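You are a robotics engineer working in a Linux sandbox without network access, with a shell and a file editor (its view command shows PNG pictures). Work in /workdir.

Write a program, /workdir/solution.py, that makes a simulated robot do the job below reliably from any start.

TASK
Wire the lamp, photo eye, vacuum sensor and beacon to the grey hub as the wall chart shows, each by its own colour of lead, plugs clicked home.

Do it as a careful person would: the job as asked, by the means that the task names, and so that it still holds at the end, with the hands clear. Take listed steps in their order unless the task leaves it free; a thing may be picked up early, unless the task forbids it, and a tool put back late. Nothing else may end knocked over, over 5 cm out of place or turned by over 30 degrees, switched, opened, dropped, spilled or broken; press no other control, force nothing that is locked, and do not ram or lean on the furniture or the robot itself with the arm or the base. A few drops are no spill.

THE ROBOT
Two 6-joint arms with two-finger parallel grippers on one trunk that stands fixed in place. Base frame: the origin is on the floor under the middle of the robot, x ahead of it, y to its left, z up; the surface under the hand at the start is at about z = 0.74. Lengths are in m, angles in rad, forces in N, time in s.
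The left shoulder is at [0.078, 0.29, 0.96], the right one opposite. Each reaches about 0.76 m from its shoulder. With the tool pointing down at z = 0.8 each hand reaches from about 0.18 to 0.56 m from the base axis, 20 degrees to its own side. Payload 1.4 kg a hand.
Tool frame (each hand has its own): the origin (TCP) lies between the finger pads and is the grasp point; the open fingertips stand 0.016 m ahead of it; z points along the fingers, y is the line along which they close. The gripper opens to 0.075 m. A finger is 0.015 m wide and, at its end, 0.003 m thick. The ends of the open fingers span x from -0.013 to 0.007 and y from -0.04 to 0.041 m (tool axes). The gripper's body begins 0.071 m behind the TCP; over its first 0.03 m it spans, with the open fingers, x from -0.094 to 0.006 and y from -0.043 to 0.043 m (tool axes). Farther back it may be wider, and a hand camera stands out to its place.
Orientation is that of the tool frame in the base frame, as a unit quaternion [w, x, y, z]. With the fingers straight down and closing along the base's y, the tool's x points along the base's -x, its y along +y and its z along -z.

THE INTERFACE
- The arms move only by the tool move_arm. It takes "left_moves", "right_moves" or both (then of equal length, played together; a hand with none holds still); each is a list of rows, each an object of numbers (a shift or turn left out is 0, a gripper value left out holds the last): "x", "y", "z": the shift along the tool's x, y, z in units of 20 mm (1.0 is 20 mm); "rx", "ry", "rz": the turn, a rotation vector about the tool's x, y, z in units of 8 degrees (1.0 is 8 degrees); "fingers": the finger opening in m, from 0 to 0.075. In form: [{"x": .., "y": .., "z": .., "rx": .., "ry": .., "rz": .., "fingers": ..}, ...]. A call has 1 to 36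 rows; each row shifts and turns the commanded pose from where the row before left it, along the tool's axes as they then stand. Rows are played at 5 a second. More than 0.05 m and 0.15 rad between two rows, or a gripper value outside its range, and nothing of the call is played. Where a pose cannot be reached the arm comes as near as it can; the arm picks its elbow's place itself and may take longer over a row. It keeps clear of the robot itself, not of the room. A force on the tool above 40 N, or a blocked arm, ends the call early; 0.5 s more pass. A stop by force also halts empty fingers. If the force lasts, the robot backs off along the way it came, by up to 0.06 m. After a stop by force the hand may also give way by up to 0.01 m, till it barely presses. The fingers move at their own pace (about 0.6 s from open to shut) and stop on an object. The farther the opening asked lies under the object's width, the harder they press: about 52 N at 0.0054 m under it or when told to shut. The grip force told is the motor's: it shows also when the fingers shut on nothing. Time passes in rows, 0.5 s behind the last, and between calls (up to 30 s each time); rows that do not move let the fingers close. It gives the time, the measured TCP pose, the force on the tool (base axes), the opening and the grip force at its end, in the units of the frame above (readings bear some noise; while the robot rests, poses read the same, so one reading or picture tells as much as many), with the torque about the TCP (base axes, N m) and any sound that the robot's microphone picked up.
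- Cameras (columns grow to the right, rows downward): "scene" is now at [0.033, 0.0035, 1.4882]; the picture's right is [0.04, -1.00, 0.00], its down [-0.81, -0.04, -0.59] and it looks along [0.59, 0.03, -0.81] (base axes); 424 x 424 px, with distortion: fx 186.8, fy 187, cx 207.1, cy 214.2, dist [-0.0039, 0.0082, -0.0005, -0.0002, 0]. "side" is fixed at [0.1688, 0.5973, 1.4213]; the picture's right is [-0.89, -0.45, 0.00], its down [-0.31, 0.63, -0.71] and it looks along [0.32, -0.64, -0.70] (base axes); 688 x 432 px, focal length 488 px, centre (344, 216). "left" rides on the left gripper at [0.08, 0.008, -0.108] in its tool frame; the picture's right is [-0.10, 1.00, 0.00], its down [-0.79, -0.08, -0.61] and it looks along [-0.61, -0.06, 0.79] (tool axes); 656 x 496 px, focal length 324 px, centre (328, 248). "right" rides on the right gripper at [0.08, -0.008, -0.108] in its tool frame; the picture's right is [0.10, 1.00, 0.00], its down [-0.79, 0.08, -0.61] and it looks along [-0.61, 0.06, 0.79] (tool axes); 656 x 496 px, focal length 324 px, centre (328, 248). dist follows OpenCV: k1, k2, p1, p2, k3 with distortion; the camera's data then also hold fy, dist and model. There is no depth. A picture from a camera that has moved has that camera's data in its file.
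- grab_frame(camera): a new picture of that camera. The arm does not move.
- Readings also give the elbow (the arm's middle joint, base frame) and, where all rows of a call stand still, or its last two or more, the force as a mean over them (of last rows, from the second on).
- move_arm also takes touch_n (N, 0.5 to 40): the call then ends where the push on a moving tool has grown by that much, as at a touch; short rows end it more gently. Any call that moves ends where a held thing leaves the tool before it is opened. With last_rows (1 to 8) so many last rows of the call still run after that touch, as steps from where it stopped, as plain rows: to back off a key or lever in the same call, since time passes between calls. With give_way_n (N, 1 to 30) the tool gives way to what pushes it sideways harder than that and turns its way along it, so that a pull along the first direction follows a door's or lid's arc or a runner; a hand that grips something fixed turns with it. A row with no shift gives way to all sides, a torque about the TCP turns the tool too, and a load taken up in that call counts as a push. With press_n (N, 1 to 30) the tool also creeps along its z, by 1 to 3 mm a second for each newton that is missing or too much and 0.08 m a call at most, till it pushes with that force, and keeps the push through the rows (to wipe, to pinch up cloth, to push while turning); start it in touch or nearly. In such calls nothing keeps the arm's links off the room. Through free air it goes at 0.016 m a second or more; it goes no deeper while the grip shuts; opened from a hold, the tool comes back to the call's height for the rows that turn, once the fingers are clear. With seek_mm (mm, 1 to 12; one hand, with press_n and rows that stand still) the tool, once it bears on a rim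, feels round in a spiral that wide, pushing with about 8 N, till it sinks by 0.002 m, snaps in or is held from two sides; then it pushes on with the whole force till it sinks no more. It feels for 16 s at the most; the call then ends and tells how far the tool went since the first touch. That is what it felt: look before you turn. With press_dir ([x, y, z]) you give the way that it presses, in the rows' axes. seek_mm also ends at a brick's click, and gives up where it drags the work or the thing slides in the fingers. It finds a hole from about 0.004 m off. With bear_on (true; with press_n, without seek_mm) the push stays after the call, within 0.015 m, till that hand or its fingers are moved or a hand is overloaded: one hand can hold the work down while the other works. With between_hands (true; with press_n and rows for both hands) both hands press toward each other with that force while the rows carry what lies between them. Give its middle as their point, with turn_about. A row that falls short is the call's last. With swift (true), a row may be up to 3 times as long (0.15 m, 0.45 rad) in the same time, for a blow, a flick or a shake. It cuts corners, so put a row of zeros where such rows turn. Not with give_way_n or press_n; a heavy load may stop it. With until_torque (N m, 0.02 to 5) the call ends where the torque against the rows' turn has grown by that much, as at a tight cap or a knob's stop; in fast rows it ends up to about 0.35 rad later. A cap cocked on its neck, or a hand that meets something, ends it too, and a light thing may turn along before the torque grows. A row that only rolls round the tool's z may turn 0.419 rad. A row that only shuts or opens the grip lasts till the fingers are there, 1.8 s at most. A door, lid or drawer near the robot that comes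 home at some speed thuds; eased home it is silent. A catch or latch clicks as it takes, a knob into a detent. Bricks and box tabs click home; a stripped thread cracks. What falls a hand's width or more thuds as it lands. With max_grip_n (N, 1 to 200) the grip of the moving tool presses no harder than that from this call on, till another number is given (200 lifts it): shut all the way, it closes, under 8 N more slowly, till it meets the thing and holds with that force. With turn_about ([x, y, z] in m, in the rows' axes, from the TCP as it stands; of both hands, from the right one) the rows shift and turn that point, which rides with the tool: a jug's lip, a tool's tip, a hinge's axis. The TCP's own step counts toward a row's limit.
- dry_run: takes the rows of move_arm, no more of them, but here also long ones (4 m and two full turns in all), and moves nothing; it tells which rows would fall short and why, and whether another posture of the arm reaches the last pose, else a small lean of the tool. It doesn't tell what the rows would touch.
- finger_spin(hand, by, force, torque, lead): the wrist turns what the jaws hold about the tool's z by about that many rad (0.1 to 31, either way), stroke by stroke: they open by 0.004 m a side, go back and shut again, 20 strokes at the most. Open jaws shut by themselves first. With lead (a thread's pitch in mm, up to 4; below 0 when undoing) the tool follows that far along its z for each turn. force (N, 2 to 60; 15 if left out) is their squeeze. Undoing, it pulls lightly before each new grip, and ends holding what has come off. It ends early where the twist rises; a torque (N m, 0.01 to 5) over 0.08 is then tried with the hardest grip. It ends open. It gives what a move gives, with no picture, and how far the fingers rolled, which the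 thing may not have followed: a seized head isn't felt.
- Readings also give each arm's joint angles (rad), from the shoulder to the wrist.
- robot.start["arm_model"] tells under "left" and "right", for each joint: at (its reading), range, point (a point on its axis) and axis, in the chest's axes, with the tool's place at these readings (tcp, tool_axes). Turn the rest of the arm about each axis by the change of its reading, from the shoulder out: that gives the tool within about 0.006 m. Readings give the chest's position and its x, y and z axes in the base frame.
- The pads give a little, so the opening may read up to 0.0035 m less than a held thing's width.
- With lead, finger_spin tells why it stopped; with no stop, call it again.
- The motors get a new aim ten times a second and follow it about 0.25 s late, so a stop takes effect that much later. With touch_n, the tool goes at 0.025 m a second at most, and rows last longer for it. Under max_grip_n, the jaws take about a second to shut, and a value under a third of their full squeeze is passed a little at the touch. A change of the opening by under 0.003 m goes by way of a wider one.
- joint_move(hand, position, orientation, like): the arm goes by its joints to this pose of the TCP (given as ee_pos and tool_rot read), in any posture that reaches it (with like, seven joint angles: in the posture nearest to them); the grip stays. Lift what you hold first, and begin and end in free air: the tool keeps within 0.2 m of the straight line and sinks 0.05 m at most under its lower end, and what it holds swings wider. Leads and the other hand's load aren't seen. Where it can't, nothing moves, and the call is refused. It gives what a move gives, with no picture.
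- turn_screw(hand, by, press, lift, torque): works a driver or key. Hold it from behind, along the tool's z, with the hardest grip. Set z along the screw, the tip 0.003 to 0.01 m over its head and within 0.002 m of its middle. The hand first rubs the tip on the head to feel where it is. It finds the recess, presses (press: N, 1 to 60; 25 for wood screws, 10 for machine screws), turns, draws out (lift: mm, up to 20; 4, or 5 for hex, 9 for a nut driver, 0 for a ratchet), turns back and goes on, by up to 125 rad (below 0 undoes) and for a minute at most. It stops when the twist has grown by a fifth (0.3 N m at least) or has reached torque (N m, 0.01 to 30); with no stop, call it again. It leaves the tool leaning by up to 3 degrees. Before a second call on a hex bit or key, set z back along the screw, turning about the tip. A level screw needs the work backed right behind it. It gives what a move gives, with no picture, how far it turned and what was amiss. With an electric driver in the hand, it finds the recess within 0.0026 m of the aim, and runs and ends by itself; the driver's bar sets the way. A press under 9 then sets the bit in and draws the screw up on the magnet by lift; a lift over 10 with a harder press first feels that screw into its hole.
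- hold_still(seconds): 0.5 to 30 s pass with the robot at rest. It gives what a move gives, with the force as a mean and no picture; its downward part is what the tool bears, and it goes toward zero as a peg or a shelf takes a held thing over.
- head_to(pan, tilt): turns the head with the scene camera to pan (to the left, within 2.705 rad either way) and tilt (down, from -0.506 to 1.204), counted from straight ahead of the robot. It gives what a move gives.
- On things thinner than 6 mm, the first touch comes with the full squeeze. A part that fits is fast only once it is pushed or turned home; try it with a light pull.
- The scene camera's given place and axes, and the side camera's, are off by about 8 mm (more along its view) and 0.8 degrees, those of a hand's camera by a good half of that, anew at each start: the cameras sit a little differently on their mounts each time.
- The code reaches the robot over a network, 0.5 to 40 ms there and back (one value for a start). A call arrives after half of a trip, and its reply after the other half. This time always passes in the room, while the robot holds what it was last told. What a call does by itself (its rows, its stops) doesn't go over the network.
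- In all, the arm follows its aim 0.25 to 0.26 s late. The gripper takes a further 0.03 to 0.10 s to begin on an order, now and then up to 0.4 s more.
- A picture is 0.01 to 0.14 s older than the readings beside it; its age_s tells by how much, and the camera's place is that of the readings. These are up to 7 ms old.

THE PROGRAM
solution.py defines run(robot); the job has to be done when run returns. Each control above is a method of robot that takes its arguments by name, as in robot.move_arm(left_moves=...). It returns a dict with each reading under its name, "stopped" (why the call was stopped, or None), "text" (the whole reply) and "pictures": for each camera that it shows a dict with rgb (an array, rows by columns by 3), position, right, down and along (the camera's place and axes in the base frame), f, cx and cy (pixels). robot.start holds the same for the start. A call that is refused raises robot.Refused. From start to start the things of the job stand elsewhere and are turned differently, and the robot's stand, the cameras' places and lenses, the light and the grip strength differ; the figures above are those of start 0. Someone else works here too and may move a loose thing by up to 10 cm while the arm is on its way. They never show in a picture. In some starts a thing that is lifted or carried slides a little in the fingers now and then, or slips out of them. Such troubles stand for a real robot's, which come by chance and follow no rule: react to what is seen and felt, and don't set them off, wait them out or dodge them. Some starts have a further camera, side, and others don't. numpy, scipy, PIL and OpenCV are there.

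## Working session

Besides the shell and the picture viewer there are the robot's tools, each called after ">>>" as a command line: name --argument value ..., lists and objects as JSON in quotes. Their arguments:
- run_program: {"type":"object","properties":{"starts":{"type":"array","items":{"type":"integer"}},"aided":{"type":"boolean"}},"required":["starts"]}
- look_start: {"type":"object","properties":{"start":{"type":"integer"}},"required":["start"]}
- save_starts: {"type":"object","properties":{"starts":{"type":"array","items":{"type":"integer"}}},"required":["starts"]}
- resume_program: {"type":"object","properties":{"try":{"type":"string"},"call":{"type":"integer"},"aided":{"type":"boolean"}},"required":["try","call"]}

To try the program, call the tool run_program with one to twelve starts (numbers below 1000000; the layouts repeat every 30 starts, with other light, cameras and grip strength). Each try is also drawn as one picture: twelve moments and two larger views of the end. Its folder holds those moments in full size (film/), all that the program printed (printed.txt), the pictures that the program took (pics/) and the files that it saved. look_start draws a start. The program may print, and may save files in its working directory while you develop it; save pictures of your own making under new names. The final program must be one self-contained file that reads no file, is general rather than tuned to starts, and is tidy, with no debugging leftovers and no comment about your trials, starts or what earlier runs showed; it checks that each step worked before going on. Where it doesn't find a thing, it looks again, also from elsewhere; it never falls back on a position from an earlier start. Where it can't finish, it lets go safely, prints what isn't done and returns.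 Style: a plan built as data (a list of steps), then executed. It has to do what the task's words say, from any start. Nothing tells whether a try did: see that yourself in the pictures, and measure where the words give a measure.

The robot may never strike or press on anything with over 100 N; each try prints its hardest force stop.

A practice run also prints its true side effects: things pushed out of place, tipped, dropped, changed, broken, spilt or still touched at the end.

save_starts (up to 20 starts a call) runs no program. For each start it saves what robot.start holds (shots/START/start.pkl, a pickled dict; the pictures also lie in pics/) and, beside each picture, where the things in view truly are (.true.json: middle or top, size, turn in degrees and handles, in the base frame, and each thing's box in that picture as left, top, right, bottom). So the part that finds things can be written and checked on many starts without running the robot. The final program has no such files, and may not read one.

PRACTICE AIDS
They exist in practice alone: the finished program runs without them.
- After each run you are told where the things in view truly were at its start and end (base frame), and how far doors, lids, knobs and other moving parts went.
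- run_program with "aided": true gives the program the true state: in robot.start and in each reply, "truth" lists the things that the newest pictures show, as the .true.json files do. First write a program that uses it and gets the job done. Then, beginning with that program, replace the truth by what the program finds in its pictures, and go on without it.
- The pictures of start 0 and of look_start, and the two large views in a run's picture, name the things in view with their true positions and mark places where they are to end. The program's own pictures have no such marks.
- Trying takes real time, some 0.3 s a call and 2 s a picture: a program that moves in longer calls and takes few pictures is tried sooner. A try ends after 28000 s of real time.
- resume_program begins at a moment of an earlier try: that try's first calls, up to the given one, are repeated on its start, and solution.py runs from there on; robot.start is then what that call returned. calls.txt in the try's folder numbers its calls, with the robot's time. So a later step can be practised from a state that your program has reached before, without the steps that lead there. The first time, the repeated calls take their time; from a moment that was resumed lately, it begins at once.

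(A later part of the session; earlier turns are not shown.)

```bash
cd /workdir && cat src/c_world.py src/d_arm.py
```

```text
# ---------------------------------------------------------------- the bench

# The bolted row, from the hub's middle: each socket's offset along y and its height over the table.
ROW = {"lamp": (0.3, 0.04), "eye": (0.185, 0.04), "X1": (0.075, 0.0325), "X2": (0.025, 0.0325),
       "X3": (-0.025, 0.0325), "X4": (-0.075, 0.0325), "vacuum": (-0.19, 0.0365), "beacon": (-0.307, 0.0305)}
# How far the housing under a socket reaches to the right and to the left.
HOUSINGS = {"lamp": (0.04, 0.04), "eye": (0.023, 0.023), "X2": (0.126, 0.076), "vacuum": (0.034, 0.034),
            "beacon": (0.086, 0.036)}
TOWER = np.array([-0.012, -0.055, 0.0])
WALL_BEHIND, EDGE_BEFORE = 0.305, 0.07
PLATFORM = ([-0.3, -0.41, 0.845], [0.172, 0.41, 0.895])
HEAD_POLE = ([-0.1, -0.07, 0.8], [0.08, 0.07, 1.7])
TRAVEL_FLOOR, OVER_LEADS = 0.8, 0.87
LEAD_REACH = 0.29


class Calibration:
    """Estimates the sockets' places together with each arm's errors from sightings of the rings.

    An arm has six joint offsets, six sags under load, a shift of its tool and a turn of its camera.
    """

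    ARM_MEAN = np.r_[[0] * 9, [0.01] * 3, [0] * 6]
    ARM_SPREAD = np.r_[[0.035] * 6, 1e-5, 0.002, 0.003, 0.01, 0.015, 0.03, [0.0015] * 3, [0.003] * 3]
    JOINT_PLAY, PIXEL_NOISE = 0.0025, 0.4
    PART = {"left": slice(0, 18), "right": slice(18, 36)}

    def __init__(self):
        row = np.array([[0.33, 0.04 + y, TABLE + z] for y, z in ROW.values()])
        swing = np.cross(UP, row - row.mean(0)).ravel()
        self.spread = np.diag(np.r_[self.ARM_SPREAD, self.ARM_SPREAD, [0.002, 0.002, 0.0015] * len(ROW)] ** 2)
        self.spread[36:, 36:] += np.tile(np.diag([0.12, 0.1, 0.001]) ** 2, (len(ROW), len(ROW)))
        self.spread[36:, 36:] += 0.02 ** 2 * np.outer(swing, swing)
        self.prior = np.r_[self.ARM_MEAN, self.ARM_MEAN, row.ravel()]
        self.prior_weight = np.linalg.inv(self.spread)
        self.state = self.prior.copy()
        self.mounts = {hand: nominal_mount(hand) for hand in SIDE}
        self.sightings = []

    @property
    def sockets(self):
        return dict(zip(ROW, self.state[36:].reshape(-1, 3)))

    def joint_error(self, hand, q):
        errors = self.state[self.PART[hand]]
        return errors[:6] + errors[6:12] * gravity_torque(hand, q)

    def tool_shift(self, hand):
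        return self.state[self.PART[hand]][12:15]

    def poses(self, hand, q, state):
        """The true poses of the tool and its camera at these joint readings."""
        errors = state[..., self.PART[hand]]
        p, R = forward(hand, q + errors[..., :6] + errors[..., 6:12] * gravity_torque(hand, q))
        p, carrier = p + apply(R, errors[..., 12:15]), R @ turn(errors[..., 15:])
        return (p, R), (p + carrier @ self.mounts[hand][0], carrier @ self.mounts[hand][1])

    def predict(self, hand, q, focal):
        """Where the rings show from the picture's middle, how that varies with the state, and its noise."""
        states = self.state + 1e-6 * np.eye(len(self.state) + 1, len(self.state), -1)
        place, axes = self.poses(hand, q, states)[1]
        local = (states[:, 36:].reshape(len(states), -1, 3) - place[:, None]) @ axes
        pixels = (focal * local[..., :2] / np.maximum(local[..., 2:], 0.02)).reshape(len(states), -1)
        J = (pixels[1:] - pixels[0]).T / 1e-6
        play = self.JOINT_PLAY * J[:, self.PART[hand]][:, :6]
        return pixels[0], J, play @ play.T + self.PIXEL_NOISE ** 2 * np.eye(len(J))

    def match(self, hand, q, view):
        """Tell which ring in the picture is which socket; empty unless one reading is clearly the best."""
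        spots = ring_spots(view) - view.middle
        expected, J, noise = self.predict(hand, q, view.focal)
        spread = J @ self.spread @ J.T + noise
        spread += np.diag(2 + 5e-4 * np.diag(spread))

        def surprise(pairs):
            rows = pixel_rows(pairs)
            miss = spots[list(pairs.values())].ravel() - expected[rows]
            return miss @ np.linalg.solve(spread[np.ix_(rows, rows)], miss)

        near = np.flatnonzero(norm(expected.reshape(-1, 2)) < 2 * view.focal)
        options = [pair for pair in itertools.product(near, range(len(spots))) if surprise(dict([pair])) < 16]
        readings = []
        for seed in options:
            pairs = dict([seed])
            while more := [{**pairs, k: j} for k, j in options if k not in pairs and j not in pairs.values()]:
                grown = min(more, key=surprise)
                if surprise(grown) > surprise(pairs) + 14:
                    break
                pairs = grown
            readings.append((12 * len(pairs) - surprise(pairs), pairs))
        merit, best = max(readings, key=lambda reading: reading[0], default=(0, {}))
        rival = max((other for other, pairs in readings if not pairs.items() & best.items()), default=0)
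        return {k: spots[j] for k, j in best.items()} if len(best) >= 3 and merit > rival + 7 else {}

    def add(self, hand, q, focal, rings):
        self.sightings.append((hand, q, focal, pixel_rows(rings), np.ravel(list(rings.values()))))
        for _ in range(4 if len(self.sightings) < 25 else 1):
            weight, pull = self.prior_weight.copy(), self.prior_weight @ (self.prior - self.state)
            for *shot, rows, seen in self.sightings:
                expected, J, noise = self.predict(*shot)
                miss, trust = seen - expected[rows], np.linalg.inv(noise[np.ix_(rows, rows)])
                trust /= np.sqrt(1 + miss @ trust @ miss / (3 * len(rows)))
                weight += J[rows].T @ trust @ J[rows]
                pull += J[rows].T @ trust @ miss
            self.spread = np.linalg.inv(weight)
            self.state = self.state + self.spread @ pull


def pixel_rows(rings):
    return [2 * ring + k for ring in rings for k in (0, 1)]


@dataclass
class Bench:
    """What is known of the bench: the row, the plugs that stand in it, and what was last seen and heard."""
    calibration: Calibration = field(default_factory=Calibration)
    plugged: dict = field(default_factory=dict)
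    lying: list = field(default_factory=list)
    views: list = field(default_factory=list)
    heard: set = field(default_factory=set)

    @property
    def sockets(self):
        return self.calibration.sockets

    @property
    def hub(self):
        return (self.sockets["X2"] + self.sockets["X3"]) / 2

    def housing_distance(self, points, names=HOUSINGS):
        return np.minimum.reduce([box_distance(points - self.sockets[name], [-0.047, -HOUSINGS[name][0], -0.1],
                                               [0.023, HOUSINGS[name][1], 0]) for name in names])

    def tower_distance(self, points):
        foot = self.sockets["beacon"] + TOWER
        return segment_distance(points, foot, foot + 0.065 * UP) - 0.018

    def plugged_distance(self, points, height=0.04):
        gaps = [segment_distance(points, self.sockets[name], self.sockets[name] + height * UP) for name in self.plugged]
        return np.minimum.reduce(gaps + [np.ones(points.shape[:-1])]) - BODY_RADIUS

    def distance(self, points, travelling=False):
        """How far points are from all that is fixed, the table aside. Travel also keeps over the leads."""
        gaps = [box_distance(points, *PLATFORM), box_distance(points, *HEAD_POLE)]
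        if not self.calibration.sightings:
            return np.minimum.reduce(gaps + [points[..., 2] - 0.85, 0.51 - points[..., 0], 0.46 - points[..., 1]])
        gaps += [self.hub[0] + WALL_BEHIND - points[..., 0], self.hub[1] + 0.52 - points[..., 1],
                 self.tower_distance(points)]
        if travelling:
            return np.minimum.reduce(gaps + [points[..., 2] - TRAVEL_FLOOR, self.plugged_distance(points, 0.05) - 0.023])
        return np.minimum.reduce(gaps + [self.housing_distance(points), self.plugged_distance(points)])

    def in_the_open(self, view, places):
        """Whether places are on the table, with nothing coloured that is fixed between them and the camera."""
        sight = places[:, None] + unit(view.place - places)[:, None] * np.arange(-0.01, 0.2, 0.005)[:, None]
        gaps = [self.housing_distance(sight, ("lamp", "eye", "vacuum")) + 0.003,
                self.tower_distance(sight), self.plugged_distance(sight) - 0.003]
        on_table = box_distance((places - self.hub)[:, :2], [-EDGE_BEFORE, -0.58], [WALL_BEHIND + 0.01, 0.47]) < 0
        return on_table & (np.minimum.reduce(gaps).min(1) > 0)

    def plug_places(self, view, colour):
        places = thick_places(view, colour)
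        return places[self.in_the_open(view, places)]

    def note(self, view):
        """Bring what is known of the loose plugs up to date, and give those that this view shows."""
        self.views = self.views[-11:] + [view]
        seen = [plug for colour in COLOURS for plug in find_lying(view, colour, self.plug_places(view, colour))]
        kept = [old for old in self.lying if all(norm(old.centre - new.centre) > 0.012 for new in seen)
                and self.covered(old.centre + 0.004 * CIRCLE, [old.colour]).any()]
        self.lying = []
        for colour in COLOURS:
            loose = 2 - list(self.plugged.values()).count(colour)
            self.lying += [plug for plug in seen + kept if plug.colour == colour][:loose]
        return seen

    def covered(self, points, colours=COLOURS):
        """Whether a lead lay at each of these points when it was last in sight."""
        answer = np.zeros(points.shape[:-1], bool)
        for view in self.views:
            pixels = view.project(points)
            shown = (sample(view.free, pixels, 0) > 0) & (unit(view.place - points)[..., 2] > 0.5)
            answer = np.where(shown, sum(sample(view.mask[colour], pixels, 0) for colour in colours) > 0, answer)
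        return answer

    def lying_distance(self, points, apart_from):
        """How far points are from the loose plugs, save the one at the given place."""
        gaps = [segment_distance(points, plug.centre - 0.007 * plug.axis, plug.centre + 0.017 * plug.axis)
                for plug in self.lying if norm(plug.centre - apart_from) > 0.006]
        return np.minimum.reduce(gaps + [np.ones(points.shape[:-1])]) - BODY_RADIUS

    def within_reach(self, colour, centres, axes):
        """Whether the lead is long enough for its loose plug to be at these poses."""
        fixed = [self.sockets[name] + 0.08 * UP for name, lead in self.plugged.items() if lead == colour]
        return norm(centres - 0.06 * axes - fixed[0]) < LEAD_REACH if fixed else np.ones(centres.shape[:-1], bool)


# ---------------------------------------------------------------- the arms

STIFFNESS = np.array([75.0, 75.0, 75.0, 20.0, 20.0, 8.0])
ROW_SHIFT, ROW_TURN, MOST_ROWS = 0.02, np.radians(8), 36
GRIP_RANGE = (0.0105, 0.015)
CLEAR_SIGHT = unit(np.array([-0.33, 0.0, 0.944]))


class Arm:
    """One arm. Poses and joint angles are true ones unless they are called readings or aims."""

    def __init__(self, robot, hand, bench):
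        self.robot, self.hand, self.bench = robot, hand, bench
        self.calibration = bench.calibration
        self.reply = robot.start
        self.aim = self.reading()
        self.other = None
        self.held = self.gripped = None
        self.setbacks, self.dice = 0, np.random.default_rng(0)

    def reading(self):
        w, x, y, z = self.reply[f"{self.hand}_tool_rot"]
        return np.array(self.reply[f"{self.hand}_ee_pos"]), Rotation.from_quat([x, y, z, w]).as_matrix()

    @property
    def width(self):
        return self.reply[f"{self.hand}_width"]

    @property
    def force(self):
        return np.array(self.reply.get(f"{self.hand}_mean force", self.reply[f"{self.hand}_force"]))

    @property
    def lag(self):
        return norm(self.aim[0] - self.reading()[0])

    @property
    def pose(self):
        return self.calibration.poses(self.hand, inverse(self.hand, *self.reading()), self.calibration.state)[0]

    @property
    def joints(self):
        return self.joints_for(*self.pose)

    def joints_for(self, p, R):
        return inverse(self.hand, p - R @ self.calibration.tool_shift(self.hand), R)

    def aim_for(self, q):
        return forward(self.hand, q - self.calibration.joint_error(self.hand, q))

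    def margin(self, q):
        offsets = self.calibration.state[Calibration.PART[self.hand]][:6]
        return np.minimum(joint_margin(q), joint_margin(q - offsets))

    def effort(self, q):
        """A cost for going to postures: the way there, nearness to the joints' limits, and variety after setbacks."""
        margin = self.margin(q)
        cost = 0.15 * norm(q - self.joints) + 3 * np.maximum(0.25 - margin, 0)
        return np.where(margin > 0.07, cost + 0.3 * min(self.setbacks, 4) * self.dice.random(cost.shape), np.inf)

    def room(self, q, width, travelling=False):
        """The gap between each ball of the arm and what stands round it."""
        return self.bench.distance(arm_balls(self.hand, q, width), travelling) - BALL_RADII

    def travel_gap(self, q, width):
        mine, theirs = arm_balls(self.hand, q, width), arm_balls(self.other.hand, self.other.joints, self.other.width)
        return np.minimum(self.bench.distance(mine, True) - BALL_RADII, gaps_between(mine, theirs)).min(-1)

    def listen(self, reply):
        for line in reply["text"].splitlines():
            self.bench.heard |= {sound for sound in ("snap", "pop") if line.startswith("heard") and sound in line}
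        return reply

    def play(self, aims, width=None, rest=0):
        """Send the tool through these aims, one to a row."""
        rows = []
        for p, R in aims:
            before, axes = self.aim
            steps = np.r_[(p - before) @ axes / ROW_SHIFT, rotvec(axes.T @ R) / ROW_TURN]
            rows.append(dict(zip(("x", "y", "z", "rx", "ry", "rz"), steps.tolist())))
            self.aim = (p, R)
        rows += [{"x": 0.0} for _ in range(rest)]
        if width is not None:
            rows[0]["fingers"] = float(width)
        for first in range(0, len(rows), MOST_ROWS):
            try:
                self.reply = self.robot.move_arm(**{f"{self.hand}_moves": rows[first:first + MOST_ROWS]})
                self.other.reply, trouble = self.listen(self.reply), self.reply["stopped"]
            except self.robot.Refused as refusal:
                trouble = str(refusal)
            if trouble:
                self.aim = self.reading()
                raise Setback(trouble)

    def follow(self, path, step, width=None, rest=0):
        """Play a dense path of aims in rows no longer than `step`."""
        p, R = path
        turns = norm(rotvec(np.swapaxes(R[:-1], 1, 2) @ R[1:]))
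        length = np.cumsum(np.maximum(norm(np.diff(p, axis=0)) / step, turns / 0.12))
        marks = np.linspace(0, length[-1], int(length[-1]) + 2)[1:-1]
        self.play([(p[i], R[i]) for i in [*np.searchsorted(length, marks) + 1, -1]], width, rest)

    def aim_at(self, p, R, step=0.012, width=None, rest=0):
        share = np.linspace(0, 1, 300)[:, None]
        before, axes = self.aim
        self.follow((before + share * (p - before), axes @ turn(share * rotvec(axes.T @ R))), step, width, rest)

    def slide(self, p, R, step=0.012, width=None, rest=0):
        """Move the tool in a straight line."""
        self.aim_at(*self.aim_for(self.joints_for(p, R)), step, width, rest)

    def shift(self, offset, step=0.012, rest=0):
        self.aim_at(self.aim[0] + offset, self.aim[1], step, rest=rest)

    def settle(self, p, R, tolerance=0.001):
        """Lead the aim on until the soft joints have brought the tool to this pose."""
        wanted, axes = self.aim_for(self.joints_for(p, R))
        for _ in range(5):
            at, turned = self.reading()
            twist = rotvec(axes @ turned.T)
            if norm(wanted - at) < tolerance and norm(twist) < 0.025:
                return
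            gain = 1.0 if norm(wanted - at) > 0.006 else 0.8
            self.aim_at(self.aim[0] + gain * (wanted - at), turn(0.7 * twist) @ self.aim[1])
            if self.lag > 0.025:
                self.aim_at(*self.reading())
                raise Setback(f"the {self.hand} hand is held back")

    def route(self, goal, width):
        """A path of joint angles that keeps clear: straight for the tool or the joints, bent aside if need be."""
        start = self.joints
        need = min(0.02, self.travel_gap(np.array([start, goal]), width).min() - 0.003)

        def path(straight, bend, count):
            share = np.linspace(0, 1, count)[:, None]
            p, R = forward(self.hand, start + share * (goal - start))
            p = p + straight * (p[0] + share * (p[-1] - p[0]) - p)
            return inverse(self.hand, p + np.minimum(1, 2 * np.sin(np.pi * share)) * bend, R)

        lowest = (arm_balls(self.hand, path(1, 0, 6)[1:-1], width)[..., 2] - BALL_RADII).min()
        lift = np.clip(OVER_LEADS - lowest, 0, min(0.06, 0.15 * norm(goal - start)))
        bends = np.transpose(grid([0, 0.05, -0.05, 0.11], [0, 0.08, -0.08], sorted({0, lift, 0.03, 0.07, 0.13})))
        least_margin = min(0.05, self.margin(np.array([start, goal])).min() - 0.01)
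        for bend, straight in itertools.product(bends[np.argsort(norm(bends - lift * UP))], (1, 0.5, 0)):
            q = path(straight, bend, 40)
            if self.margin(q).min() > least_margin and self.travel_gap(q, width).min() > need:
                return path(straight, bend, 900)
        raise Setback(f"no clear way for the {self.hand} arm")

    def travel(self, goal, width=None, rest=1):
        p, R = self.aim_for(self.route(goal, max(self.width, width or 0)))
        fade = np.linspace(1, 0, len(p))[:, None]
        path = p + fade * (self.aim[0] - p[0]), turn(fade * rotvec(self.aim[1] @ R[0].T)) @ R
        self.follow(path, 0.025 if self.held else 0.038, width, rest)
        if self.lag > 0.025:
            self.follow((path[0][::-1], path[1][::-1]), 0.025)
            raise Setback(f"the {self.hand} hand is held back")

    def grip(self, width):
        self.play([], width, rest=3)

    def take(self, plug):
        """Close on a plug that is at this pose, and tell whether the fingers hold just that."""
        local = plug.seen_from(*self.pose)
        self.grip(0)
        if GRIP_RANGE[0] < self.width < GRIP_RANGE[1]:
            self.held = self.gripped = Plug(plug.colour, local.centre * [1, 0, 1], unit(local.axis * [1, 0, 1]))
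        return self.held is not None

    def check_held(self, view):
        """Measure how the plug sits between the fingers: about as it was gripped, unless it has clearly slid."""
        if self.width < GRIP_RANGE[0]:
            raise Setback("the plug has left the fingers")
        p, R = view.tool
        slide, sink, tip = grid(np.arange(-9, 10) * 0.0015, np.arange(-4, 5) * 0.0015, np.arange(-8, 9) * 0.08)
        tipped = turn(np.outer(tip, [0, 1, 0]))
        axes = tipped @ self.gripped.axis
        centres = PAD + tipped @ (self.gripped.centre - PAD) + slide[:, None] * axes + sink[:, None] * np.cross(axes, [0, 1, 0])
        scores = plug_scores(view, self.held.colour, p + centres @ R.T, axes @ R.T, 0.0011)
        scores -= 5 * abs(slide) + 15 * abs(sink) + 0.3 * abs(tip)
        near, far = np.argmax(scores - (tip != 0) - (np.hypot(slide, sink) > 0.004)), scores.argmax()
        slid = scores[far] > scores[near] + 0.08
        guess = Plug(self.held.colour, centres[far if slid else near], axes[far if slid else near]).moved(p, R)
        prior, tip_spread = (guess, 0.08) if slid else (self.gripped.moved(p, R), 0.02)
        plug, share = fit_plug(view, guess, prior, R, [0.0012, 0.0003, 0.0012], [tip_spread, 0.006, tip_spread])
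        if share > 0.5:
            self.held = plug.seen_from(p, R)
            self.gripped = self.held if slid else self.gripped

    def park(self):
        goal = inverse(self.hand, np.array([0.28, -0.35 * SIDE[self.hand], 0.98]), FINGERS_DOWN)
        if norm(goal - self.joints) > 0.2:
            self.travel(goal, rest=0)

    def exert(self, force, point):
        """Aim so that the joints' springs push with this force at a point of the held plug."""
        q = inverse(self.hand, *self.reading())
        p, R, points, axes = chain(self.hand, q)
        torque = np.cross(axes, p + R @ point - points) @ force
        self.aim_at(*forward(self.hand, np.clip(q + torque / STIFFNESS, JOINT_LOW, JOINT_HIGH)), 0.007, rest=2)

    def picture(self):
        return self.listen(self.robot.grab_frame(camera=self.hand))["pictures"][self.hand]

    def look(self, learn=False):
        """Take a picture; with `learn`, the rings in it first improve the calibration."""
        picture, calibration = self.picture(), self.calibration
        place, axes = nominal_mount(self.hand)
        R = picture_axes(picture) @ axes.T
        q = inverse(self.hand, picture["position"] - R @ place, R)
        tool, camera = calibration.poses(self.hand, q, calibration.state)
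        view = View(picture, *camera)
        view.hide_hand(*tool, self.width)

        def add(rings):
            calibration.add(self.hand, q, view.focal, rings)
            view.tool, (view.place, view.axes) = calibration.poses(self.hand, q, calibration.state)

        if learn and self.sighting_count() < 5:
            if not (rings := calibration.match(self.hand, q, view)):
                return view
            add(rings)
            calibration.sightings.pop()
        if learn:
            found = [find_ring(view, socket, 0.008) for socket in calibration.sockets.values()]
            if rings := {k: view.project(ring) - view.middle for k, ring in enumerate(found) if ring is not None}:
                add(rings)
        return view

    def sighting_count(self):
        return sum(sighting[0] == self.hand for sighting in self.calibration.sightings)

    def viewpoints(self, target, distances, leans):
        """Postures in the clear from which the camera sees the target, and how far each leans."""
        distance, lean, toward, roll = grid(distances, leans, np.arange(8) * np.pi / 4, np.arange(12) * np.pi / 6)
        level = turn([0, np.arcsin(-CLEAR_SIGHT[0]), 0]) @ FINGERS_DOWN
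        R = turn(heading(toward) * lean[:, None]) @ turn(roll[:, None] * UP) @ level
        p = target - distance[:, None] * (R @ CLEAR_SIGHT) - R @ nominal_mount(self.hand)[0]
        q = self.joints_for(p, R)
        good = np.flatnonzero((self.margin(q) > 0.12) & ((lean > 0) | (toward == 0)))
        good = good[self.travel_gap(q[good], OPEN) > (0.025 if self.sighting_count() > 3 else 0.045)]
        if not len(good):
            raise Setback(f"the {self.hand} camera cannot get a view")
        return q[good], lean[good]

    def look_at(self, target, distance, like=None):
        """Look down on a place, if wanted from a posture like the given one."""
        self.other.park()
        q, lean = self.viewpoints(target, [distance, distance + 0.04], [0, 0.2, 0.4, 0.65])
        self.travel(q[np.argmin(self.effort(q) + 2 * lean + (0 if like is None else 0.6 * norm(q - like)))], OPEN)
        return self.look(learn=True)
```

```bash
cd /workdir && cat src/e_job.py; cat dev/hook.py dev/build.sh
```

```text
# ---------------------------------------------------------------- choosing poses

FRONT_GRIP, REAR_GRIP, GRIP_SPACING = 0.0175, -0.002, 0.0195
PICK_OPENING, TAKE_OPENING, RELEASE_OPENING = 0.027, 0.04, 0.03
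# Angles in degrees from the fingers' direction to the plug's, toward the camera, and what each costs.
PASSING_ANGLES = {-105: 0, -90: 0.1, -120: 0.25, 98: 0.25, 111: 0.4, 125: 0.9}
SHIFTING_ANGLES = {-55: 0.4, -70: 0.1, -90: 0, -120: 0.2, 60: 0.4, 90: 0.1, 115: 0.5}
SEATING_ANGLES = {0: 0, 15: 0.05, -15: 0.4, 30: 0.5, -28: 0.7, -40: 1.0}


@dataclass
class TableGrasp:
    """A way to have the fingers round a lying plug."""
    cost: float
    arm: Arm
    plug: Plug
    along: float
    opening: float
    angle: float
    roll: float

    def pose(self):
        yaw = np.arctan2(self.plug.axis[1], self.plug.axis[0])
        R = grasp_axes(heading(yaw), closing_line(yaw, heading(yaw), self.roll + np.pi * (self.angle > 0)), self.angle)
        return self.plug.centre + self.along * heading(yaw) - R @ PAD, R


def spare_room(gaps, balls, centre, growth):
    """The least gap, after an allowance that grows with the distance from the work."""
    return (gaps - growth * np.clip(norm(balls - centre) - 0.02, 0, 0.2)).min(-1)


def closing_line(yaw, axis, roll):
    level = np.cross(UP, heading(yaw))
    return level * np.cos(roll)[..., None] + np.cross(axis, level) * np.sin(roll)[..., None]


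def held_angle(plug):
    return np.arctan2(plug.axis[0], plug.axis[2])


def held_along(plug):
    return (PAD - plug.centre) @ plug.axis


def plug_in_hand(colour, angle, along):
    axis = np.array([np.sin(angle), 0, np.cos(angle)])
    return Plug(colour, PAD - along * axis, axis)


def lifted(p, R):
    back = p - 0.025 * R[..., 2]
    return back + UP * np.maximum(TRAVEL_FLOOR + 0.035 - back[..., 2:], 0.02)


def table_grasp(arm, plug, along, angles, opening=PICK_OPENING):
    """The cheapest grasp at one place along a lying plug."""
    angle, roll = np.radians(grid(list(angles), [0, 8, -8, 16, -16, 24, -24, 32, -32]))
    p, R = TableGrasp(0, arm, plug, along, opening, angle, roll).pose()
    q = arm.joints_for(p, R)
    cost = np.maximum(arm.effort(q), arm.effort(arm.joints_for(lifted(p, R), R))) + 8 * roll ** 2
    cost += np.repeat(list(angles.values()), len(angle) // len(angles))
    balls = arm_balls(arm.hand, q, opening)
    over_table = np.where(BALL_RADII > 0.006, balls[..., 2] - TABLE, 1)
    gaps = np.minimum.reduce([arm.bench.distance(balls), arm.bench.lying_distance(balls, plug.centre), over_table])
    spare = spare_room(gaps - BALL_RADII, balls, plug.centre + along * plug.axis, 0.06)
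    cost += np.where(spare > -0.0035, 200 * np.maximum(0.003 - spare, 0), np.inf)
    best = cost.argmin()
    return TableGrasp(cost[best], arm, plug, along, opening, angle[best], roll[best])


def clutter(bench, plug, along, opening=PICK_OPENING):
    """The share of the ground between a plug and the outsides of the open fingers that leads cover."""
    out = np.arange(0.008, opening / 2 + 0.005, 0.001)
    s, across = grid(np.linspace(-0.007, 0.007, 8), np.r_[-out, out])
    points = plug.centre + np.outer(along + s, plug.axis) + np.outer(across, np.cross(UP, plug.axis))
    others = bench.covered(points, [colour for colour in COLOURS if colour != plug.colour])
    return np.mean(others | bench.covered(points, [plug.colour]) & (abs(across) > 0.011))


def seating_pose(arm, held, name):
    """The cheapest turn of the hand about the plug in this socket: cost and tool axes."""
    socket = arm.bench.sockets[name]
    upright = Rotation.align_vectors([-UP], [held.axis])[0].as_matrix()
    R = turn(np.outer(np.arange(72) * np.pi / 36, UP)) @ upright
    p = socket + SEATED * UP - R @ held.centre
    q, above = arm.joints_for(p, R), arm.joints_for(p + 0.06 * UP, R)
    cost = np.maximum(arm.effort(q), arm.effort(above)) - 0.1 * norm(q - arm.joints) + 0.1 * R[:, 0, 0]
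    spare = np.minimum.reduce([spare_room(arm.room(at, RELEASE_OPENING), arm_balls(arm.hand, at, RELEASE_OPENING), socket, 0.06)
                               for at in (q, above)])
    cost += np.where(spare > 0.002, 100 * np.maximum(0.01 - spare, 0), np.inf)
    return cost.min(), R[cost.argmin()]


def seating_costs(arm, sockets):
    """For each angle at which the arm could hold a plug to seat it in one of the sockets, the cost."""
    costs = {angle: cost + min(seating_pose(arm, plug_in_hand(None, np.radians(angle), REAR_GRIP), name)[0] + extra
                               for name, extra in sockets.items()) for angle, cost in SEATING_ANGLES.items()}
    return {angle: cost for angle, cost in costs.items() if np.isfinite(cost)}


def passing_costs(giver, sockets):
    """For each angle at which the giver could hold a plug, the cost of getting it seated by the other hand."""
    def misfit(angle, spread):
        return np.inf if angle > 0 and spread < 110 else 0.025 * abs(spread - 108)

    seating = seating_costs(giver.other, sockets)
    return {angle: cost + min((onward + misfit(angle, abs(angle) + other) for other, onward in seating.items()), default=np.inf)
            for angle, cost in PASSING_ANGLES.items()}


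def turning_cost(giver, plug):
    """Plugs are passed on pointing to the giver's side; turning one that way drags its lead about."""
    return 0.4 * np.arccos(np.clip(plug.axis @ heading(np.radians(-70 * SIDE[giver.hand])), -1, 1))


def taking_way(p, R):
    """The taker comes down on the lead from above, then forward along it."""
    return [p - 0.05 * R[..., 2] + 0.05 * UP, p - 0.04 * R[..., 2] + 0.006 * UP, p - 0.022 * R[..., 2], p]


def plan_passing(giver, sockets):
    """The giver's posture, and the taker's place along the plug, angle and line of closing; None if there is no way.

    The giver stays steep, so that the lead cannot come to lie on it.
    """
    bench, taker, held = giver.bench, giver.other, giver.held
    now, angles = held.moved(*giver.pose), seating_costs(taker, sockets)
    along = min(REAR_GRIP, held_along(held) - GRIP_SPACING)
    if not angles or along < -0.009:
        return None
    behind, y, z, yaw, dip = grid([0.02, 0.07, 0.12, 0.17], np.linspace(-0.16, 0.16, 5), [0.89, 0.92, 0.95],
                                  np.radians(np.arange(0, 360, 15)), np.radians([0, 10, 20, 30, 40]))
    place, axis = np.c_[bench.hub[0] + behind, y, z], heading(yaw) * np.cos(dip)[:, None] - np.outer(np.sin(dip), UP)
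    rolls = np.radians(np.arange(-45, 46, 15)) + np.pi * (held_angle(held) > 0)
    R = grasp_axes(axis[:, None], closing_line(yaw[:, None], axis[:, None], rolls), held_angle(held))
    giving = giver.joints_for(place[:, None] - R @ held.centre, R)
    giving_cost = giver.effort(giving) + np.where(R[..., 2, 2] < -0.62, 1.5 * R[..., 2, 2], np.inf)
    giving_cost += (3 * norm((place - now.centre)[:, :2]) + 5 * abs(z - 0.925) + 6 * np.maximum(0.11 - behind, 0)
                    + 0.3 * np.arccos(np.clip(heading(yaw) @ now.axis, -1, 1)))[:, None]
    good = np.isfinite(giving_cost).any(1) & bench.within_reach(held.colour, place, axis)
    place, axis, yaw, giving, giving_cost = (values[good] for values in (place, axis, yaw, giving, giving_cost))
    tilt, angle = np.radians(grid([0, 15, -15, 30, -30, 180, 165, 195, 150, 210], list(angles)))
    R = grasp_axes(axis[:, None], closing_line(yaw[:, None], axis[:, None], tilt), angle)
    way = [taker.joints_for(p, R) for p in taking_way((place + along * axis)[:, None] - R @ PAD, R)]
    taking_cost = np.maximum(taker.effort(way[0]), taker.effort(way[-1])) + 1.5 * R[..., 2, 2] + 1.5 * np.sin(tilt) ** 2
    taking_cost += np.tile(list(angles.values()), len(tilt) // len(angles))
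    cost = giving_cost[:, :, None] + taking_cost[:, None]
    choices = np.argwhere(np.isfinite(cost))
    choices = choices[np.argsort(cost[tuple(choices.T)])]
    stages = [(0.013, way[-1], TAKE_OPENING), (0.013, way[-1], 0.013), (RELEASE_OPENING, way[-1], 0.013)]
    for batch in np.array_split(choices[:40000], 100):
        for giver_width, taking, taker_width in stages + [(0.013, q, TAKE_OPENING) for q in way[:-1]]:
            k, g, t = batch.T
            mine, theirs = arm_balls(giver.hand, giving[k, g], giver_width), arm_balls(taker.hand, taking[k, t], taker_width)
            room = np.minimum(bench.distance(mine, True), bench.distance(theirs, True)) - BALL_RADII
            batch = batch[(spare_room(gaps_between(mine, theirs), mine, place[k, None], 0.12) > 0.0025) & (room.min(-1) > 0.012)]
        for k, g, t in batch:
            return giving[k, g], along, angle[t], R[k, t, :, 1]
    return None


def plan_laying(arm, sockets):
    """Where to lay the held plug so that it is easy to pick up for passing on."""
    bench, now = arm.bench, arm.held.moved(*arm.pose)
    givers = {giver: passing_costs(giver, sockets) for giver in (arm, arm.other)}
    angle = np.degrees(held_angle(arm.held))
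    angles = {np.copysign(np.clip(abs(angle), 58, 125), angle): 0}
    options = []
    for x, y, yaw in zip(*grid([0.08, 0.12, 0.16], np.linspace(-0.2, 0.2, 9), np.arange(12) * np.pi / 6)):
        plug = Plug(now.colour, np.array([bench.hub[0] + x, y, TABLE + BODY_RADIUS]), heading(yaw))
        grasp = table_grasp(arm, plug, held_along(arm.held), angles)
        if np.isfinite(grasp.cost) and bench.within_reach(plug.colour, plug.centre, plug.axis):
            grasp.cost += 3 * norm(plug.centre - now.centre) + 0.5 * np.arccos(np.clip(plug.axis @ now.axis, -1, 1))
            grasp.cost += crowding(bench, plug.centre + 0.01 * plug.axis, plug.colour)
            grasp.cost += min(8, *(table_grasp(giver, plug, FRONT_GRIP, costs).cost + turning_cost(giver, plug)
                                   for giver, costs in givers.items()))
            options.append(grasp)
    return min(options, key=lambda grasp: grasp.cost, default=None)


def crowding(bench, place, colour):
    """A cost for the other leads round a place on the table."""
    around = place + np.arange(0.004, 0.04, 0.004)[:, None, None] * CIRCLE
    return 15 * bench.covered(around, [other for other in COLOURS if other != colour]).mean()


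# ======== dev hooks
import sys, time, traceback, functools, pickle
np.set_printoptions(precision=4, suppress=True, linewidth=200)
sys.stdout=open('log.txt','w',buffering=1)
G={'truth':None,'n':0,'t':0,'t0':time.time(),'depth':0}
WR=open('wrench.txt','w',buffering=1)
def L(*a): print('%4d %5.0f %5.0f '%(G['n'],G['t'],time.time()-G['t0'])+'  '*G['depth'],*a)
def mm(v): return np.round(np.asarray(v)*1000,1)
def fmt(a):
    if isinstance(a,Arm): return a.hand
    if isinstance(a,(str,dict)): return str(a)
    if isinstance(a,(float,np.floating)): return '%.3f'%a
    if isinstance(a,np.ndarray) and a.size<7: return str(a.round(3))
    return '.'
def trace(cls,name):
    f=getattr(cls,name)
    def g(self,*a,**k):
        L('>',name,*map(fmt,a)); G['depth']+=1
        try: return f(self,*a,**k)
        finally: G['depth']-=1
    setattr(cls,name,g)
for n in 'find_row calibrate pick put_down pass_over seat let_go connect search drag inspect read_chart recover reseat unhook sweep'.split():
    if hasattr(Wiring,n): trace(Wiring,n)
def after(obj,name,cb):
    isd=isinstance(obj,dict); f=obj[name] if isd else getattr(obj,name)
    def g(*a,**k):
        r=f(*a,**k); cb(r,*a,**k); return r
    if isd: obj[name]=g
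    else: setattr(obj,name,g)
def terr(plug):
    T=[t for t in G['truth'] or [] if t['name']==plug.colour+' plug']
    if not T: return ''
    c=plug.centre+0.003*plug.axis; t=min(T,key=lambda t:norm(c-t['centre']))
    return 'err %s tilt %.0f/%s'%(mm(c-t['centre']).round(),np.degrees(np.arccos(-plug.axis[2])),t.get('tilt'))
def draw(view,plug,tag,ok=True):
    im=view.rgb.copy(); u=view.project(plug.centre).round().astype(int); o=np.clip(u-70,0,[656-140,496-140]); im=cv2.resize(im[o[1]:o[1]+140,o[0]:o[0]+140],None,fx=3,fy=3,interpolation=cv2.INTER_CUBIC)
    for a in list(plug_outline(view,plug.centre,plug.axis)[0])+[view.project(plug.centre+PIN_END*plug.axis)]: cv2.circle(im,tuple(np.round((a-o)*3+1).astype(int).tolist()),2,(255,255,255) if ok else (255,0,255),-1)
    cv2.putText(im,'%d %s'%(G['n'],tag),(4,16),0,.5,(255,255,255)); cv2.imwrite('d%04d_%s.jpg'%(G['n'],tag),im[:,:,::-1])
def cb_fit(r,view,start,prior,frame,ps,as_):
    if start is not prior or as_[0]<.2:
        G['fit']=r; draw(view,r[0],'fit',r[1]>.45); L('fit share %.2f'%r[1],'moved',mm(r[0].centre-prior.centre),terr(r[0]),'SLID' if start is prior else '')
        pickle.dump(('fit',G['n'],prior.__dict__,r[0].__dict__,r[1]),PK); PK.flush()
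after(globals(),'fit_plug',cb_fit)
PK=open('views.pkl','wb')
def cb_look(v,a,learn=False): pickle.dump(('view',G['n'],a.hand,v.place,v.axes,v.tool,a.width,G['truth'],a.calibration.state,dict(a.bench.plugged)),PK); PK.flush()
after(Arm,'look',cb_look)
after(globals(),'fit_mount',lambda r,h,s:L('mount',mm(r[0][0]-nominal_mount(h)[0]),'share %.2f'%r[1]))
after(Arm,'check_held',lambda r,arm,v:L('held',arm.hand,'a %.1f s %.1f off %.1f w %.1f'%(np.degrees(held_angle(arm.held)),1000*(PAD-arm.held.centre)@arm.held.axis,1000*np.cross(arm.held.axis,PAD-arm.held.centre)[1],arm.width*1000)))
def cb_ly(r,s,v):
    if G.get('col'): L('seen',''.join(p.colour[0] for p in r),*['%s yaw %.0f %s'%(p.centre.round(3),np.degrees(np.arctan2(p.axis[1],p.axis[0])),terr(p)) for p in r if p.colour==G['col']])
after(Bench,'note',cb_ly)
_hov=Wiring.hover
def hov(g): L('grasp',g.arm.hand,'cost %.1f s %.1f open %.0f a %.0f roll %.0f'%(g.cost,g.along*1000,g.opening*1000,np.degrees(g.angle),np.degrees(g.roll)),g.plug.centre.round(3)); _hov(g)
Wiring.hover=staticmethod(hov)
after(Wiring,'read_chart',lambda r,s:L('chart',s.chart))
_adv=Wiring.advance
def adv(s,c,*a): G['col']=c; return _adv(s,c,*a)
Wiring.advance=adv
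after(Arm,'exert',lambda r,a,f,p:L('exert',f[2].round(1),'F',a.force.round(1),'pin',mm(a.pose[0]+a.pose[1]@p-min(a.bench.sockets.values(),key=lambda s:norm(s-a.pose[0]))),'tilt %.1f'%np.degrees(np.arccos(-(a.pose[1]@a.held.axis)[2]))))
after(Arm,'grip',lambda r,a,w:L('grip',a.hand,'w %.1f'%(a.width*1000),'F',a.force.round(1),'at',a.pose[0].round(3),'z',a.pose[1][:,2].round(2)) if w==0 else 0)
def cb_cal(r,s,h):
    c=s.bench.calibration; x=c.state[c.PART[h]]; L('cal',np.degrees(x[:6]).round(1),np.degrees(x[7:12]).round(2),mm(x[12:15]),np.degrees(x[15:]).round(2),'hub',s.bench.hub,[len(x[3])//2 for x in c.sightings])
after(Wiring,'calibrate',cb_cal)
class Spy:
    def __init__(s,r): s.r=r; s.start=r.start; s.Refused=r.Refused
    def __getattr__(s,n):
        def f(**k):
            G['n']+=1; r=getattr(s.r,n)(**k); G['t']=r.get('time',G['t'])
            if n=='grab_frame': G['truth']=r.get('truth')
            else:
                x=[l for l in r['text'].split('\n') if not l.startswith(('left','right','time','chest','head','stops so'))]
                if x: L('TEXT',x)
                for a in G['job'].arms:
                    if a.hand+'_moves' in k: print(G['n'],SIDE[a.hand],*r[a.hand+'_joint angles'],*inverse(a.hand,*a.aim).round(4),*r.get(a.hand+'_mean force',r[a.hand+'_force']),*r[a.hand+'_wrist_torque'],r[a.hand+'_width'],file=WR)
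            return r
        return f
after(Wiring,'__init__',lambda r,s,robot:G.update(job=s))
_run=run
def run(robot):
    try: _run(Spy(robot))
    except Exception: traceback.print_exc(file=sys.stdout)
    L('END',G['job'].missing(),G['job'].bench.plugged); cb_cal(0,G['job'],'left'); cb_cal(0,G['job'],'right'); L(mm(np.array(list(G['job'].bench.sockets.values()))-G['job'].bench.hub).T)
#!/bin/bash
cd /workdir; cat src/[a-y]_*.py > dev/sol.py
if [ "$1" = final ]; then cp dev/sol.py solution.py; elif [ -n "$1" ]; then cat dev/sol.py "$@" > solution.py; fi
```

```bash
cd /workdir && cat src/f_job.py | head -330
```

```text
# ---------------------------------------------------------------- the job

PORTS, DEVICES = ("X1", "X2", "X3", "X4"), ("lamp", "eye", "vacuum", "beacon")
SURVEY_VIEWS, MOST_STEPS = 10, 45
PUSHES = (11, 20, 27)
SHIFTING_COST, DRAGGING_COST = 4.5, 9


class Wiring:
    def __init__(self, robot):
        self.bench = Bench()
        self.arms = [Arm(robot, hand, self.bench) for hand in SIDE]
        self.arms[0].other, self.arms[1].other = self.arms[::-1]
        self.chart = {}
        self.last_known = {}
        self.tried = []

    @property
    def holder(self):
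        return next((arm for arm in self.arms if arm.held), None)

    def missing(self):
        return [(colour, name) for colour, ends in self.chart.items() for name in ends if name not in self.bench.plugged]

    # ---- getting to know the bench

    def find_row(self):
        for x, arm in itertools.product((0.33, 0.26, 0.4, 0.3, 0.36), self.arms):
            if arm.sighting_count() == 0:
                known = bool(self.bench.calibration.sightings)
                with suppress(Setback):
                    arm.look_at(self.bench.hub * [known, 1, 1] + [x - 0.33 * known, -0.07 * SIDE[arm.hand], 0], 0.29)
        if not all(arm.sighting_count() for arm in self.arms):
            raise Setback("the row of sockets is not found")

    def calibrate(self, hand):
        """Find the camera's mount over the bare table, then the arm's errors from unlike views of the row."""
        arm = self.arms[list(SIDE).index(hand)]
        arm.other.park()
        best = 0
        for across in (0.22, 0.1, 0.3):
            above = np.array([min(self.bench.hub[0] + 0.1, 0.47), self.bench.hub[1] - across * SIDE[hand], 0.88])
            with suppress(Setback):
                arm.travel(arm.joints_for(above, FINGERS_DOWN))
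            shots = []
            for width in (0.012, 0.04, OPEN):
                arm.grip(width)
                shots.append((arm.picture(), arm.width))
            mount, share = fit_mount(hand, shots)
            if share > best:
                best, self.bench.calibration.mounts[hand] = share, mount
            if best > 0.6:
                break
        target = self.bench.hub + [0.02, -0.04 * SIDE[hand], 0]
        visited = [arm.joints]
        while arm.sighting_count() < SURVEY_VIEWS:
            if len(visited) > 3 * SURVEY_VIEWS:
                raise Setback(f"the {hand} camera does not make out the sockets")
            q, _ = arm.viewpoints(target, [0.22, 0.29], [0.15, 0.45, 0.8])
            novelty = norm(q[:, None] - np.array(visited)).min(1)
            visited.append(q[np.argmax(novelty - 0.45 * norm(q - arm.joints))])
            with suppress(Setback):
                arm.travel(visited[-1])
                self.bench.note(arm.look(learn=True))

    def read_chart(self):
        middle, rows = np.array([self.bench.hub[0] + WALL_BEHIND, self.bench.hub[1], 0.93]), {}
        for rise, arm in itertools.product((0, 0.05, -0.07, 0.1), self.arms):
            with suppress(Setback):
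                arm.other.park()
                q, _ = arm.viewpoints(middle + rise * UP, [0.32, 0.38], [0.9, 1.1, 1.3])
                R = forward(arm.hand, q)[1]
                arm.travel(q[np.argmin(arm.effort(q) - 2 * (R @ CLEAR_SIGHT)[:, 0] + 2 * abs(R[:, 2, 1]))], OPEN)
                rows = chart_rows(arm.look(), middle) | rows
            if len(rows) == len(COLOURS):
                left, right = zip(*rows.values())
                self.chart = dict(zip(rows, zip(read_words(left, PORTS), read_words(right, DEVICES))))
                return
        raise Setback("the wall chart cannot be read")

    def look_down_on(self, place):
        """A view of a place by whichever hand can get one."""
        near, far = sorted(self.arms, key=lambda arm: norm(place - arm_base(arm.hand)) + 0.3 * norm(place - arm.pose[0]))
        try:
            return near.look_at(place, 0.26)
        except Setback:
            return far.look_at(place, 0.26)

    def inspect(self):
        """Look whether the plugs that were seated still stand in their sockets."""
        self.bench.heard.discard("pop")
        views = []
        for name in [name for name in ROW if name in self.bench.plugged]:
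            socket, colour = self.bench.sockets[name], self.bench.plugged[name]
            body = socket + 0.004 * CIRCLE + np.linspace(0.014, 0.03, 5)[:, None, None] * UP

            def seen():
                return any(sample(view.mask[colour] & view.free, view.project(body)).mean() > 0.65 for view in views)

            for offset in ([0, -0.04, 0], [-0.06, 0.04, 0]):
                if not seen():
                    views.append(self.look_down_on(socket + offset))
            if not seen():
                del self.bench.plugged[name]
                self.last_known[colour] = socket

    # ---- picking a plug up

    def search(self, colour):
        """Look for loose plugs of a colour that lie flat: where they last were, then all over the table."""
        hub = self.bench.hub * [1, 1, 0] + TABLE * UP
        places = [self.last_known[colour] * [1, 1, 0] + TABLE * UP] if colour in self.last_known else []
        places += [plug.centre for plug in self.bench.lying if plug.colour == colour]
        scan = [hub + [x, y, 0] for x in (0.03, 0.2) for y in (0, 0.17, -0.17, 0.34, -0.34)]
        places += sorted(scan, key=lambda place: norm(place - (places or [hub])[0]))
        suspects = 0
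        while places and suspects < 3:
            with suppress(Setback):
                view = self.look_down_on(places.pop(0))
                if plugs := [plug for plug in self.bench.note(view) if plug.colour == colour]:
                    return plugs
                if len(thick := self.bench.plug_places(view, colour)) > 2:
                    self.last_known[colour] = thick[norm(thick - np.median(thick, 0)).argmin()]
                    places.insert(0, self.last_known[colour] + [0.05 * suspects, 0, 0])
                    suspects += 1
        return []

    def doubt(self, grasp):
        """A cost for grasps like those that were tried before."""
        return sum(1 + (old.arm is grasp.arm) + (old.along == grasp.along) for old in self.tried
                   if norm(old.plug.centre - grasp.plug.centre) < 0.012)

    def pick(self, colour, sockets):
        plugs, options = self.search(colour), []
        for arm in self.arms:
            passing = passing_costs(arm, sockets)
            for plug, (opening, tight) in itertools.product(plugs, ((PICK_OPENING, 0), (0.021, 0.5))):
                ways = [(along, passing, extra + turning_cost(arm, plug)) for along, extra in ((FRONT_GRIP, 0), (0.0145, 0.6))]
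                for along, angles, extra in ways + [(along, SHIFTING_ANGLES, SHIFTING_COST) for along in (0.003, -0.006)]:
                    grasp = table_grasp(arm, plug, along, angles, opening)
                    grasp.cost += extra + tight + 10 * clutter(self.bench, plug, along, opening) + self.doubt(grasp)
                    options.append(grasp)
        grasp = min(options, key=lambda option: option.cost, default=None)
        if grasp:
            self.last_known[colour] = grasp.plug.centre
        if not grasp or grasp.cost > DRAGGING_COST:
            return self.drag(colour)
        self.tried.append(grasp)
        arm, (p, R) = grasp.arm, grasp.pose()

        def look_again(view, place_spread):
            plug = track_plug(view, grasp.plug, 0.012, 0.2, place_spread, LYING_SPREADS[1])
            if plug is None:
                raise Setback(f"the {colour} plug is no longer where it was")
            grasp.plug = plug
            return grasp.pose()

        spread = LYING_SPREADS[0]
        if grasp.angle > 0 or abs(grasp.roll) > 0.2:
            p, R = look_again(arm.look_at(grasp.plug.centre, 0.22, arm.joints_for(p, R)), spread)
            spread = [0.001, 0.001, 0.004]
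        self.hover(grasp)
        p, R = look_again(arm.look(), spread)
        self.descend(grasp)
        if not arm.take(grasp.plug):
            raise Setback(f"the fingers did not close on the {colour} plug alone")
        self.bench.lying = [plug for plug in self.bench.lying if norm(plug.centre - grasp.plug.centre) > 0.01]
        arm.slide(lifted(p, R), R, 0.015, rest=1)
        return arm.check_held(arm.look())

    @staticmethod
    def hover(grasp):
        arm, (p, R) = grasp.arm, grasp.pose()
        arm.other.park()
        arm.travel(arm.joints_for(lifted(p, R), R), grasp.opening, rest=0)
        arm.slide(p - 0.025 * R[:, 2], R, 0.02, rest=1)

    @staticmethod
    def descend(grasp):
        arm, (p, R) = grasp.arm, grasp.pose()
        arm.settle(p - 0.017 * R[:, 2], R, 0.0015)
        arm.shift(0.017 * R[:, 2] - 0.004 * UP, 0.006, rest=1)
        if arm.pose[0][2] - p[2] > 0.007:
            raise Setback("the fingers have come down on something")

    def drag(self, colour):
        """Pinch the lead near a loose plug that cannot be picked up as it lies, and draw it into the open."""
        bench = self.bench
        end = self.last_known.get(colour, bench.hub) * [1, 1, 0] + TABLE * UP
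        view = self.look_down_on(np.array([np.clip(end[0], bench.hub[0] + 0.04, 0.58), end[1], TABLE]))
        bench.note(view)
        places, directions = find_cable(view, colour)
        options = []
        for k, arm in itertools.product(np.flatnonzero(bench.in_the_open(view, places)), self.arms):
            piece = Plug(colour, places[k], directions[k])
            grasp = table_grasp(arm, piece, 0, {-90: 0, 90: 0, -70: 0.5, 70: 0.5, -110: 0.5, 110: 0.5})
            grasp.cost += 20 * norm(piece.centre - end) + self.doubt(grasp)
            options.append(grasp)
        grasp = min(options, key=lambda option: option.cost, default=None)
        if not grasp or not np.isfinite(grasp.cost):
            self.tried.clear()
            raise Setback(f"the {colour} lead offers no hold")
        self.tried.append(grasp)
        arm, (p, R) = grasp.arm, grasp.pose()
        goals = np.transpose(grid(bench.hub[0] + np.arange(0.08, 0.2, 0.02), np.arange(-0.3, 0.31, 0.03), [TABLE]))
        costs = arm.effort(arm.joints_for(p + goals - end, R)) + 4 * abs(goals[:, 1]) + 10 * abs(norm(goals - end) - 0.08)
        costs += 100 * np.maximum(0.01 - arm.room(arm.joints_for(p + goals - end, R), PICK_OPENING).min(-1), 0)
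        costs += 6 * abs(goals[:, 0] - min(bench.hub[0] + 0.14, 0.5)) + [crowding(bench, goal, colour) for goal in goals]
        way = goals[costs.argmin()] - end
        self.hover(grasp)
        self.descend(grasp)
        arm.grip(0)
        for share in np.linspace(0, 1, 5):
            arm.slide(p + share * way + 0.06 * UP, R)
            if arm.lag > 0.016:
                break
        arm.slide(arm.pose[0] * [1, 1, 0] + (p[2] + 0.006) * UP, R)
        self.last_known[colour] = end + share * way
        self.let_go(arm)

    def put_down(self, arm, sockets):
        if grasp := plan_laying(arm, sockets):
            p, R = grasp.pose()
            arm.other.park()
            arm.travel(arm.joints_for(lifted(p, R), R), rest=0)
            ends = p + (arm.held.centre + np.outer([-0.02, PIN_END], arm.held.axis)) @ R.T
            arm.slide(p + max(TABLE + 0.003 - ends[:, 2].min(), 0) * UP, R, rest=1)
        self.let_go(arm)

    def let_go(self, arm):
        if arm.held:
            self.last_known[arm.held.colour] = arm.pose[0]
        arm.held = None
        if arm.width < RELEASE_OPENING - 0.004:
            arm.grip(RELEASE_OPENING)
        p, R = arm.pose
        arm.slide(p - 0.025 * R[:, 2], R)
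        arm.slide(lifted(p + 0.03 * UP, R), R, 0.02)

    # ---- passing it to the other hand

    def pass_over(self, giver, posture, along, angle, closing):
        taker, planned = giver.other, giver.held

        def taking_pose(plug):
            R = grasp_axes(plug.axis, unit(closing - plug.axis * (plug.axis @ closing)), angle)
            return plug.centre + along * plug.axis - R @ PAD, R

        taker.park()
        giver.travel(posture)
        giver.check_held(giver.look(learn=True))
        if norm(giver.held.centre - planned.centre) > 0.004 or giver.held.axis @ planned.axis < 0.985:
            raise Setback("the plug has slid in the fingers")
        p, R = taking_pose(giver.held.moved(*giver.pose))
        above, behind, close, _ = taking_way(p, R)
        taker.travel(taker.joints_for(above, R), TAKE_OPENING, rest=0)
        try:
            taker.slide(behind, R, 0.02)
            taker.slide(close, R, rest=1)
            plug = track_plug(taker.look(), giver.held.moved(*giver.pose), 0.012, 0, [0.002] * 3, [0.012] * 3)
            if plug is None or giver.width < GRIP_RANGE[0]:
                raise Setback(f"the {taker.hand} camera does not make out the offered plug")
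            p, R = taking_pose(plug)
            taker.settle(p - 0.012 * R[:, 2], R, 0.003)
            taker.settle(p, R, 0.0012)
            if not taker.take(plug):
                taker.grip(TAKE_OPENING)
                raise Setback(f"the {taker.hand} fingers did not close on the plug alone")
        except Setback:
            taker.slide(behind, R)
            taker.slide(above, R, 0.02)
            raise
        giver.held = None
        giver.grip(RELEASE_OPENING)
        p, R = giver.pose
        giver.slide(p - 0.045 * R[:, 2], R, 0.015)
        giver.park()

    # ---- seating it

    def seat(self, arm, name, R):
        bench = self.bench

        def over(place, height):
            axes = Rotation.align_vectors([-UP], [R @ arm.held.axis])[0].as_matrix() @ R
            return place + (PIN_END + height) * UP - axes @ arm.held.centre, axes

        def look():
            view = arm.look(learn=True)
            arm.check_held(view)
            if (R @ arm.held.axis)[2] > -0.98:
                raise Setback("the plug has turned in the fingers")
            return find_ring(view, bench.sockets[name], 0.008)

        arm.other.park()
        arm.travel(arm.joints_for(*over(bench.sockets[name], 0.05)), rest=0)
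        sight = unit(R @ (arm.held.centre - nominal_mount(arm.hand)[0]))
        aside = unit(R[:, 0] * [1, 1, 0]) * (-0.02 if sight[2] < -0.93 else 0)
        for offset in (aside, 0.018 * R[:, 1], -0.018 * R[:, 1]):
            arm.slide(*over(bench.sockets[name] + offset, 0.018), rest=1)
            if (ring := look()) is not None:
                break
        else:
            ring = bench.sockets[name]
        for reach in (0, 0.008, 0.011):
            arm.settle(*over(ring, 0.008), 0.002)
            if (closer := look()) is not None:
                ring = closer
            arm.settle(*over(ring, 0.004), 0.0007)
            bench.heard.discard("snap")
            arm.shift(-0.013 * UP, 0.004)
            if reach:
                p, axes = arm.aim
                spiral = [p + reach * share * heading(share * 9 * np.pi) for share in np.linspace(0.25, 1, 34)]
                arm.play([(place, axes) for place in spiral + [p]])
            if self.push_home(arm, ring):
                bench.plugged[name] = colour = arm.held.colour
                self.tried.clear()
                arm.held = None
                self.last_known.pop(colour, None)
                return self.let_go(arm)
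            arm.slide(*over(ring, 0.008))
            if arm.lag > 0.009:
                arm.shift(0.025 * UP, 0.006)
        raise Setback(f"the plug does not click home in {name}")

    def push_home(self, arm, ring):
        """Push the plug in harder and harder, and tell whether it clicked."""
```

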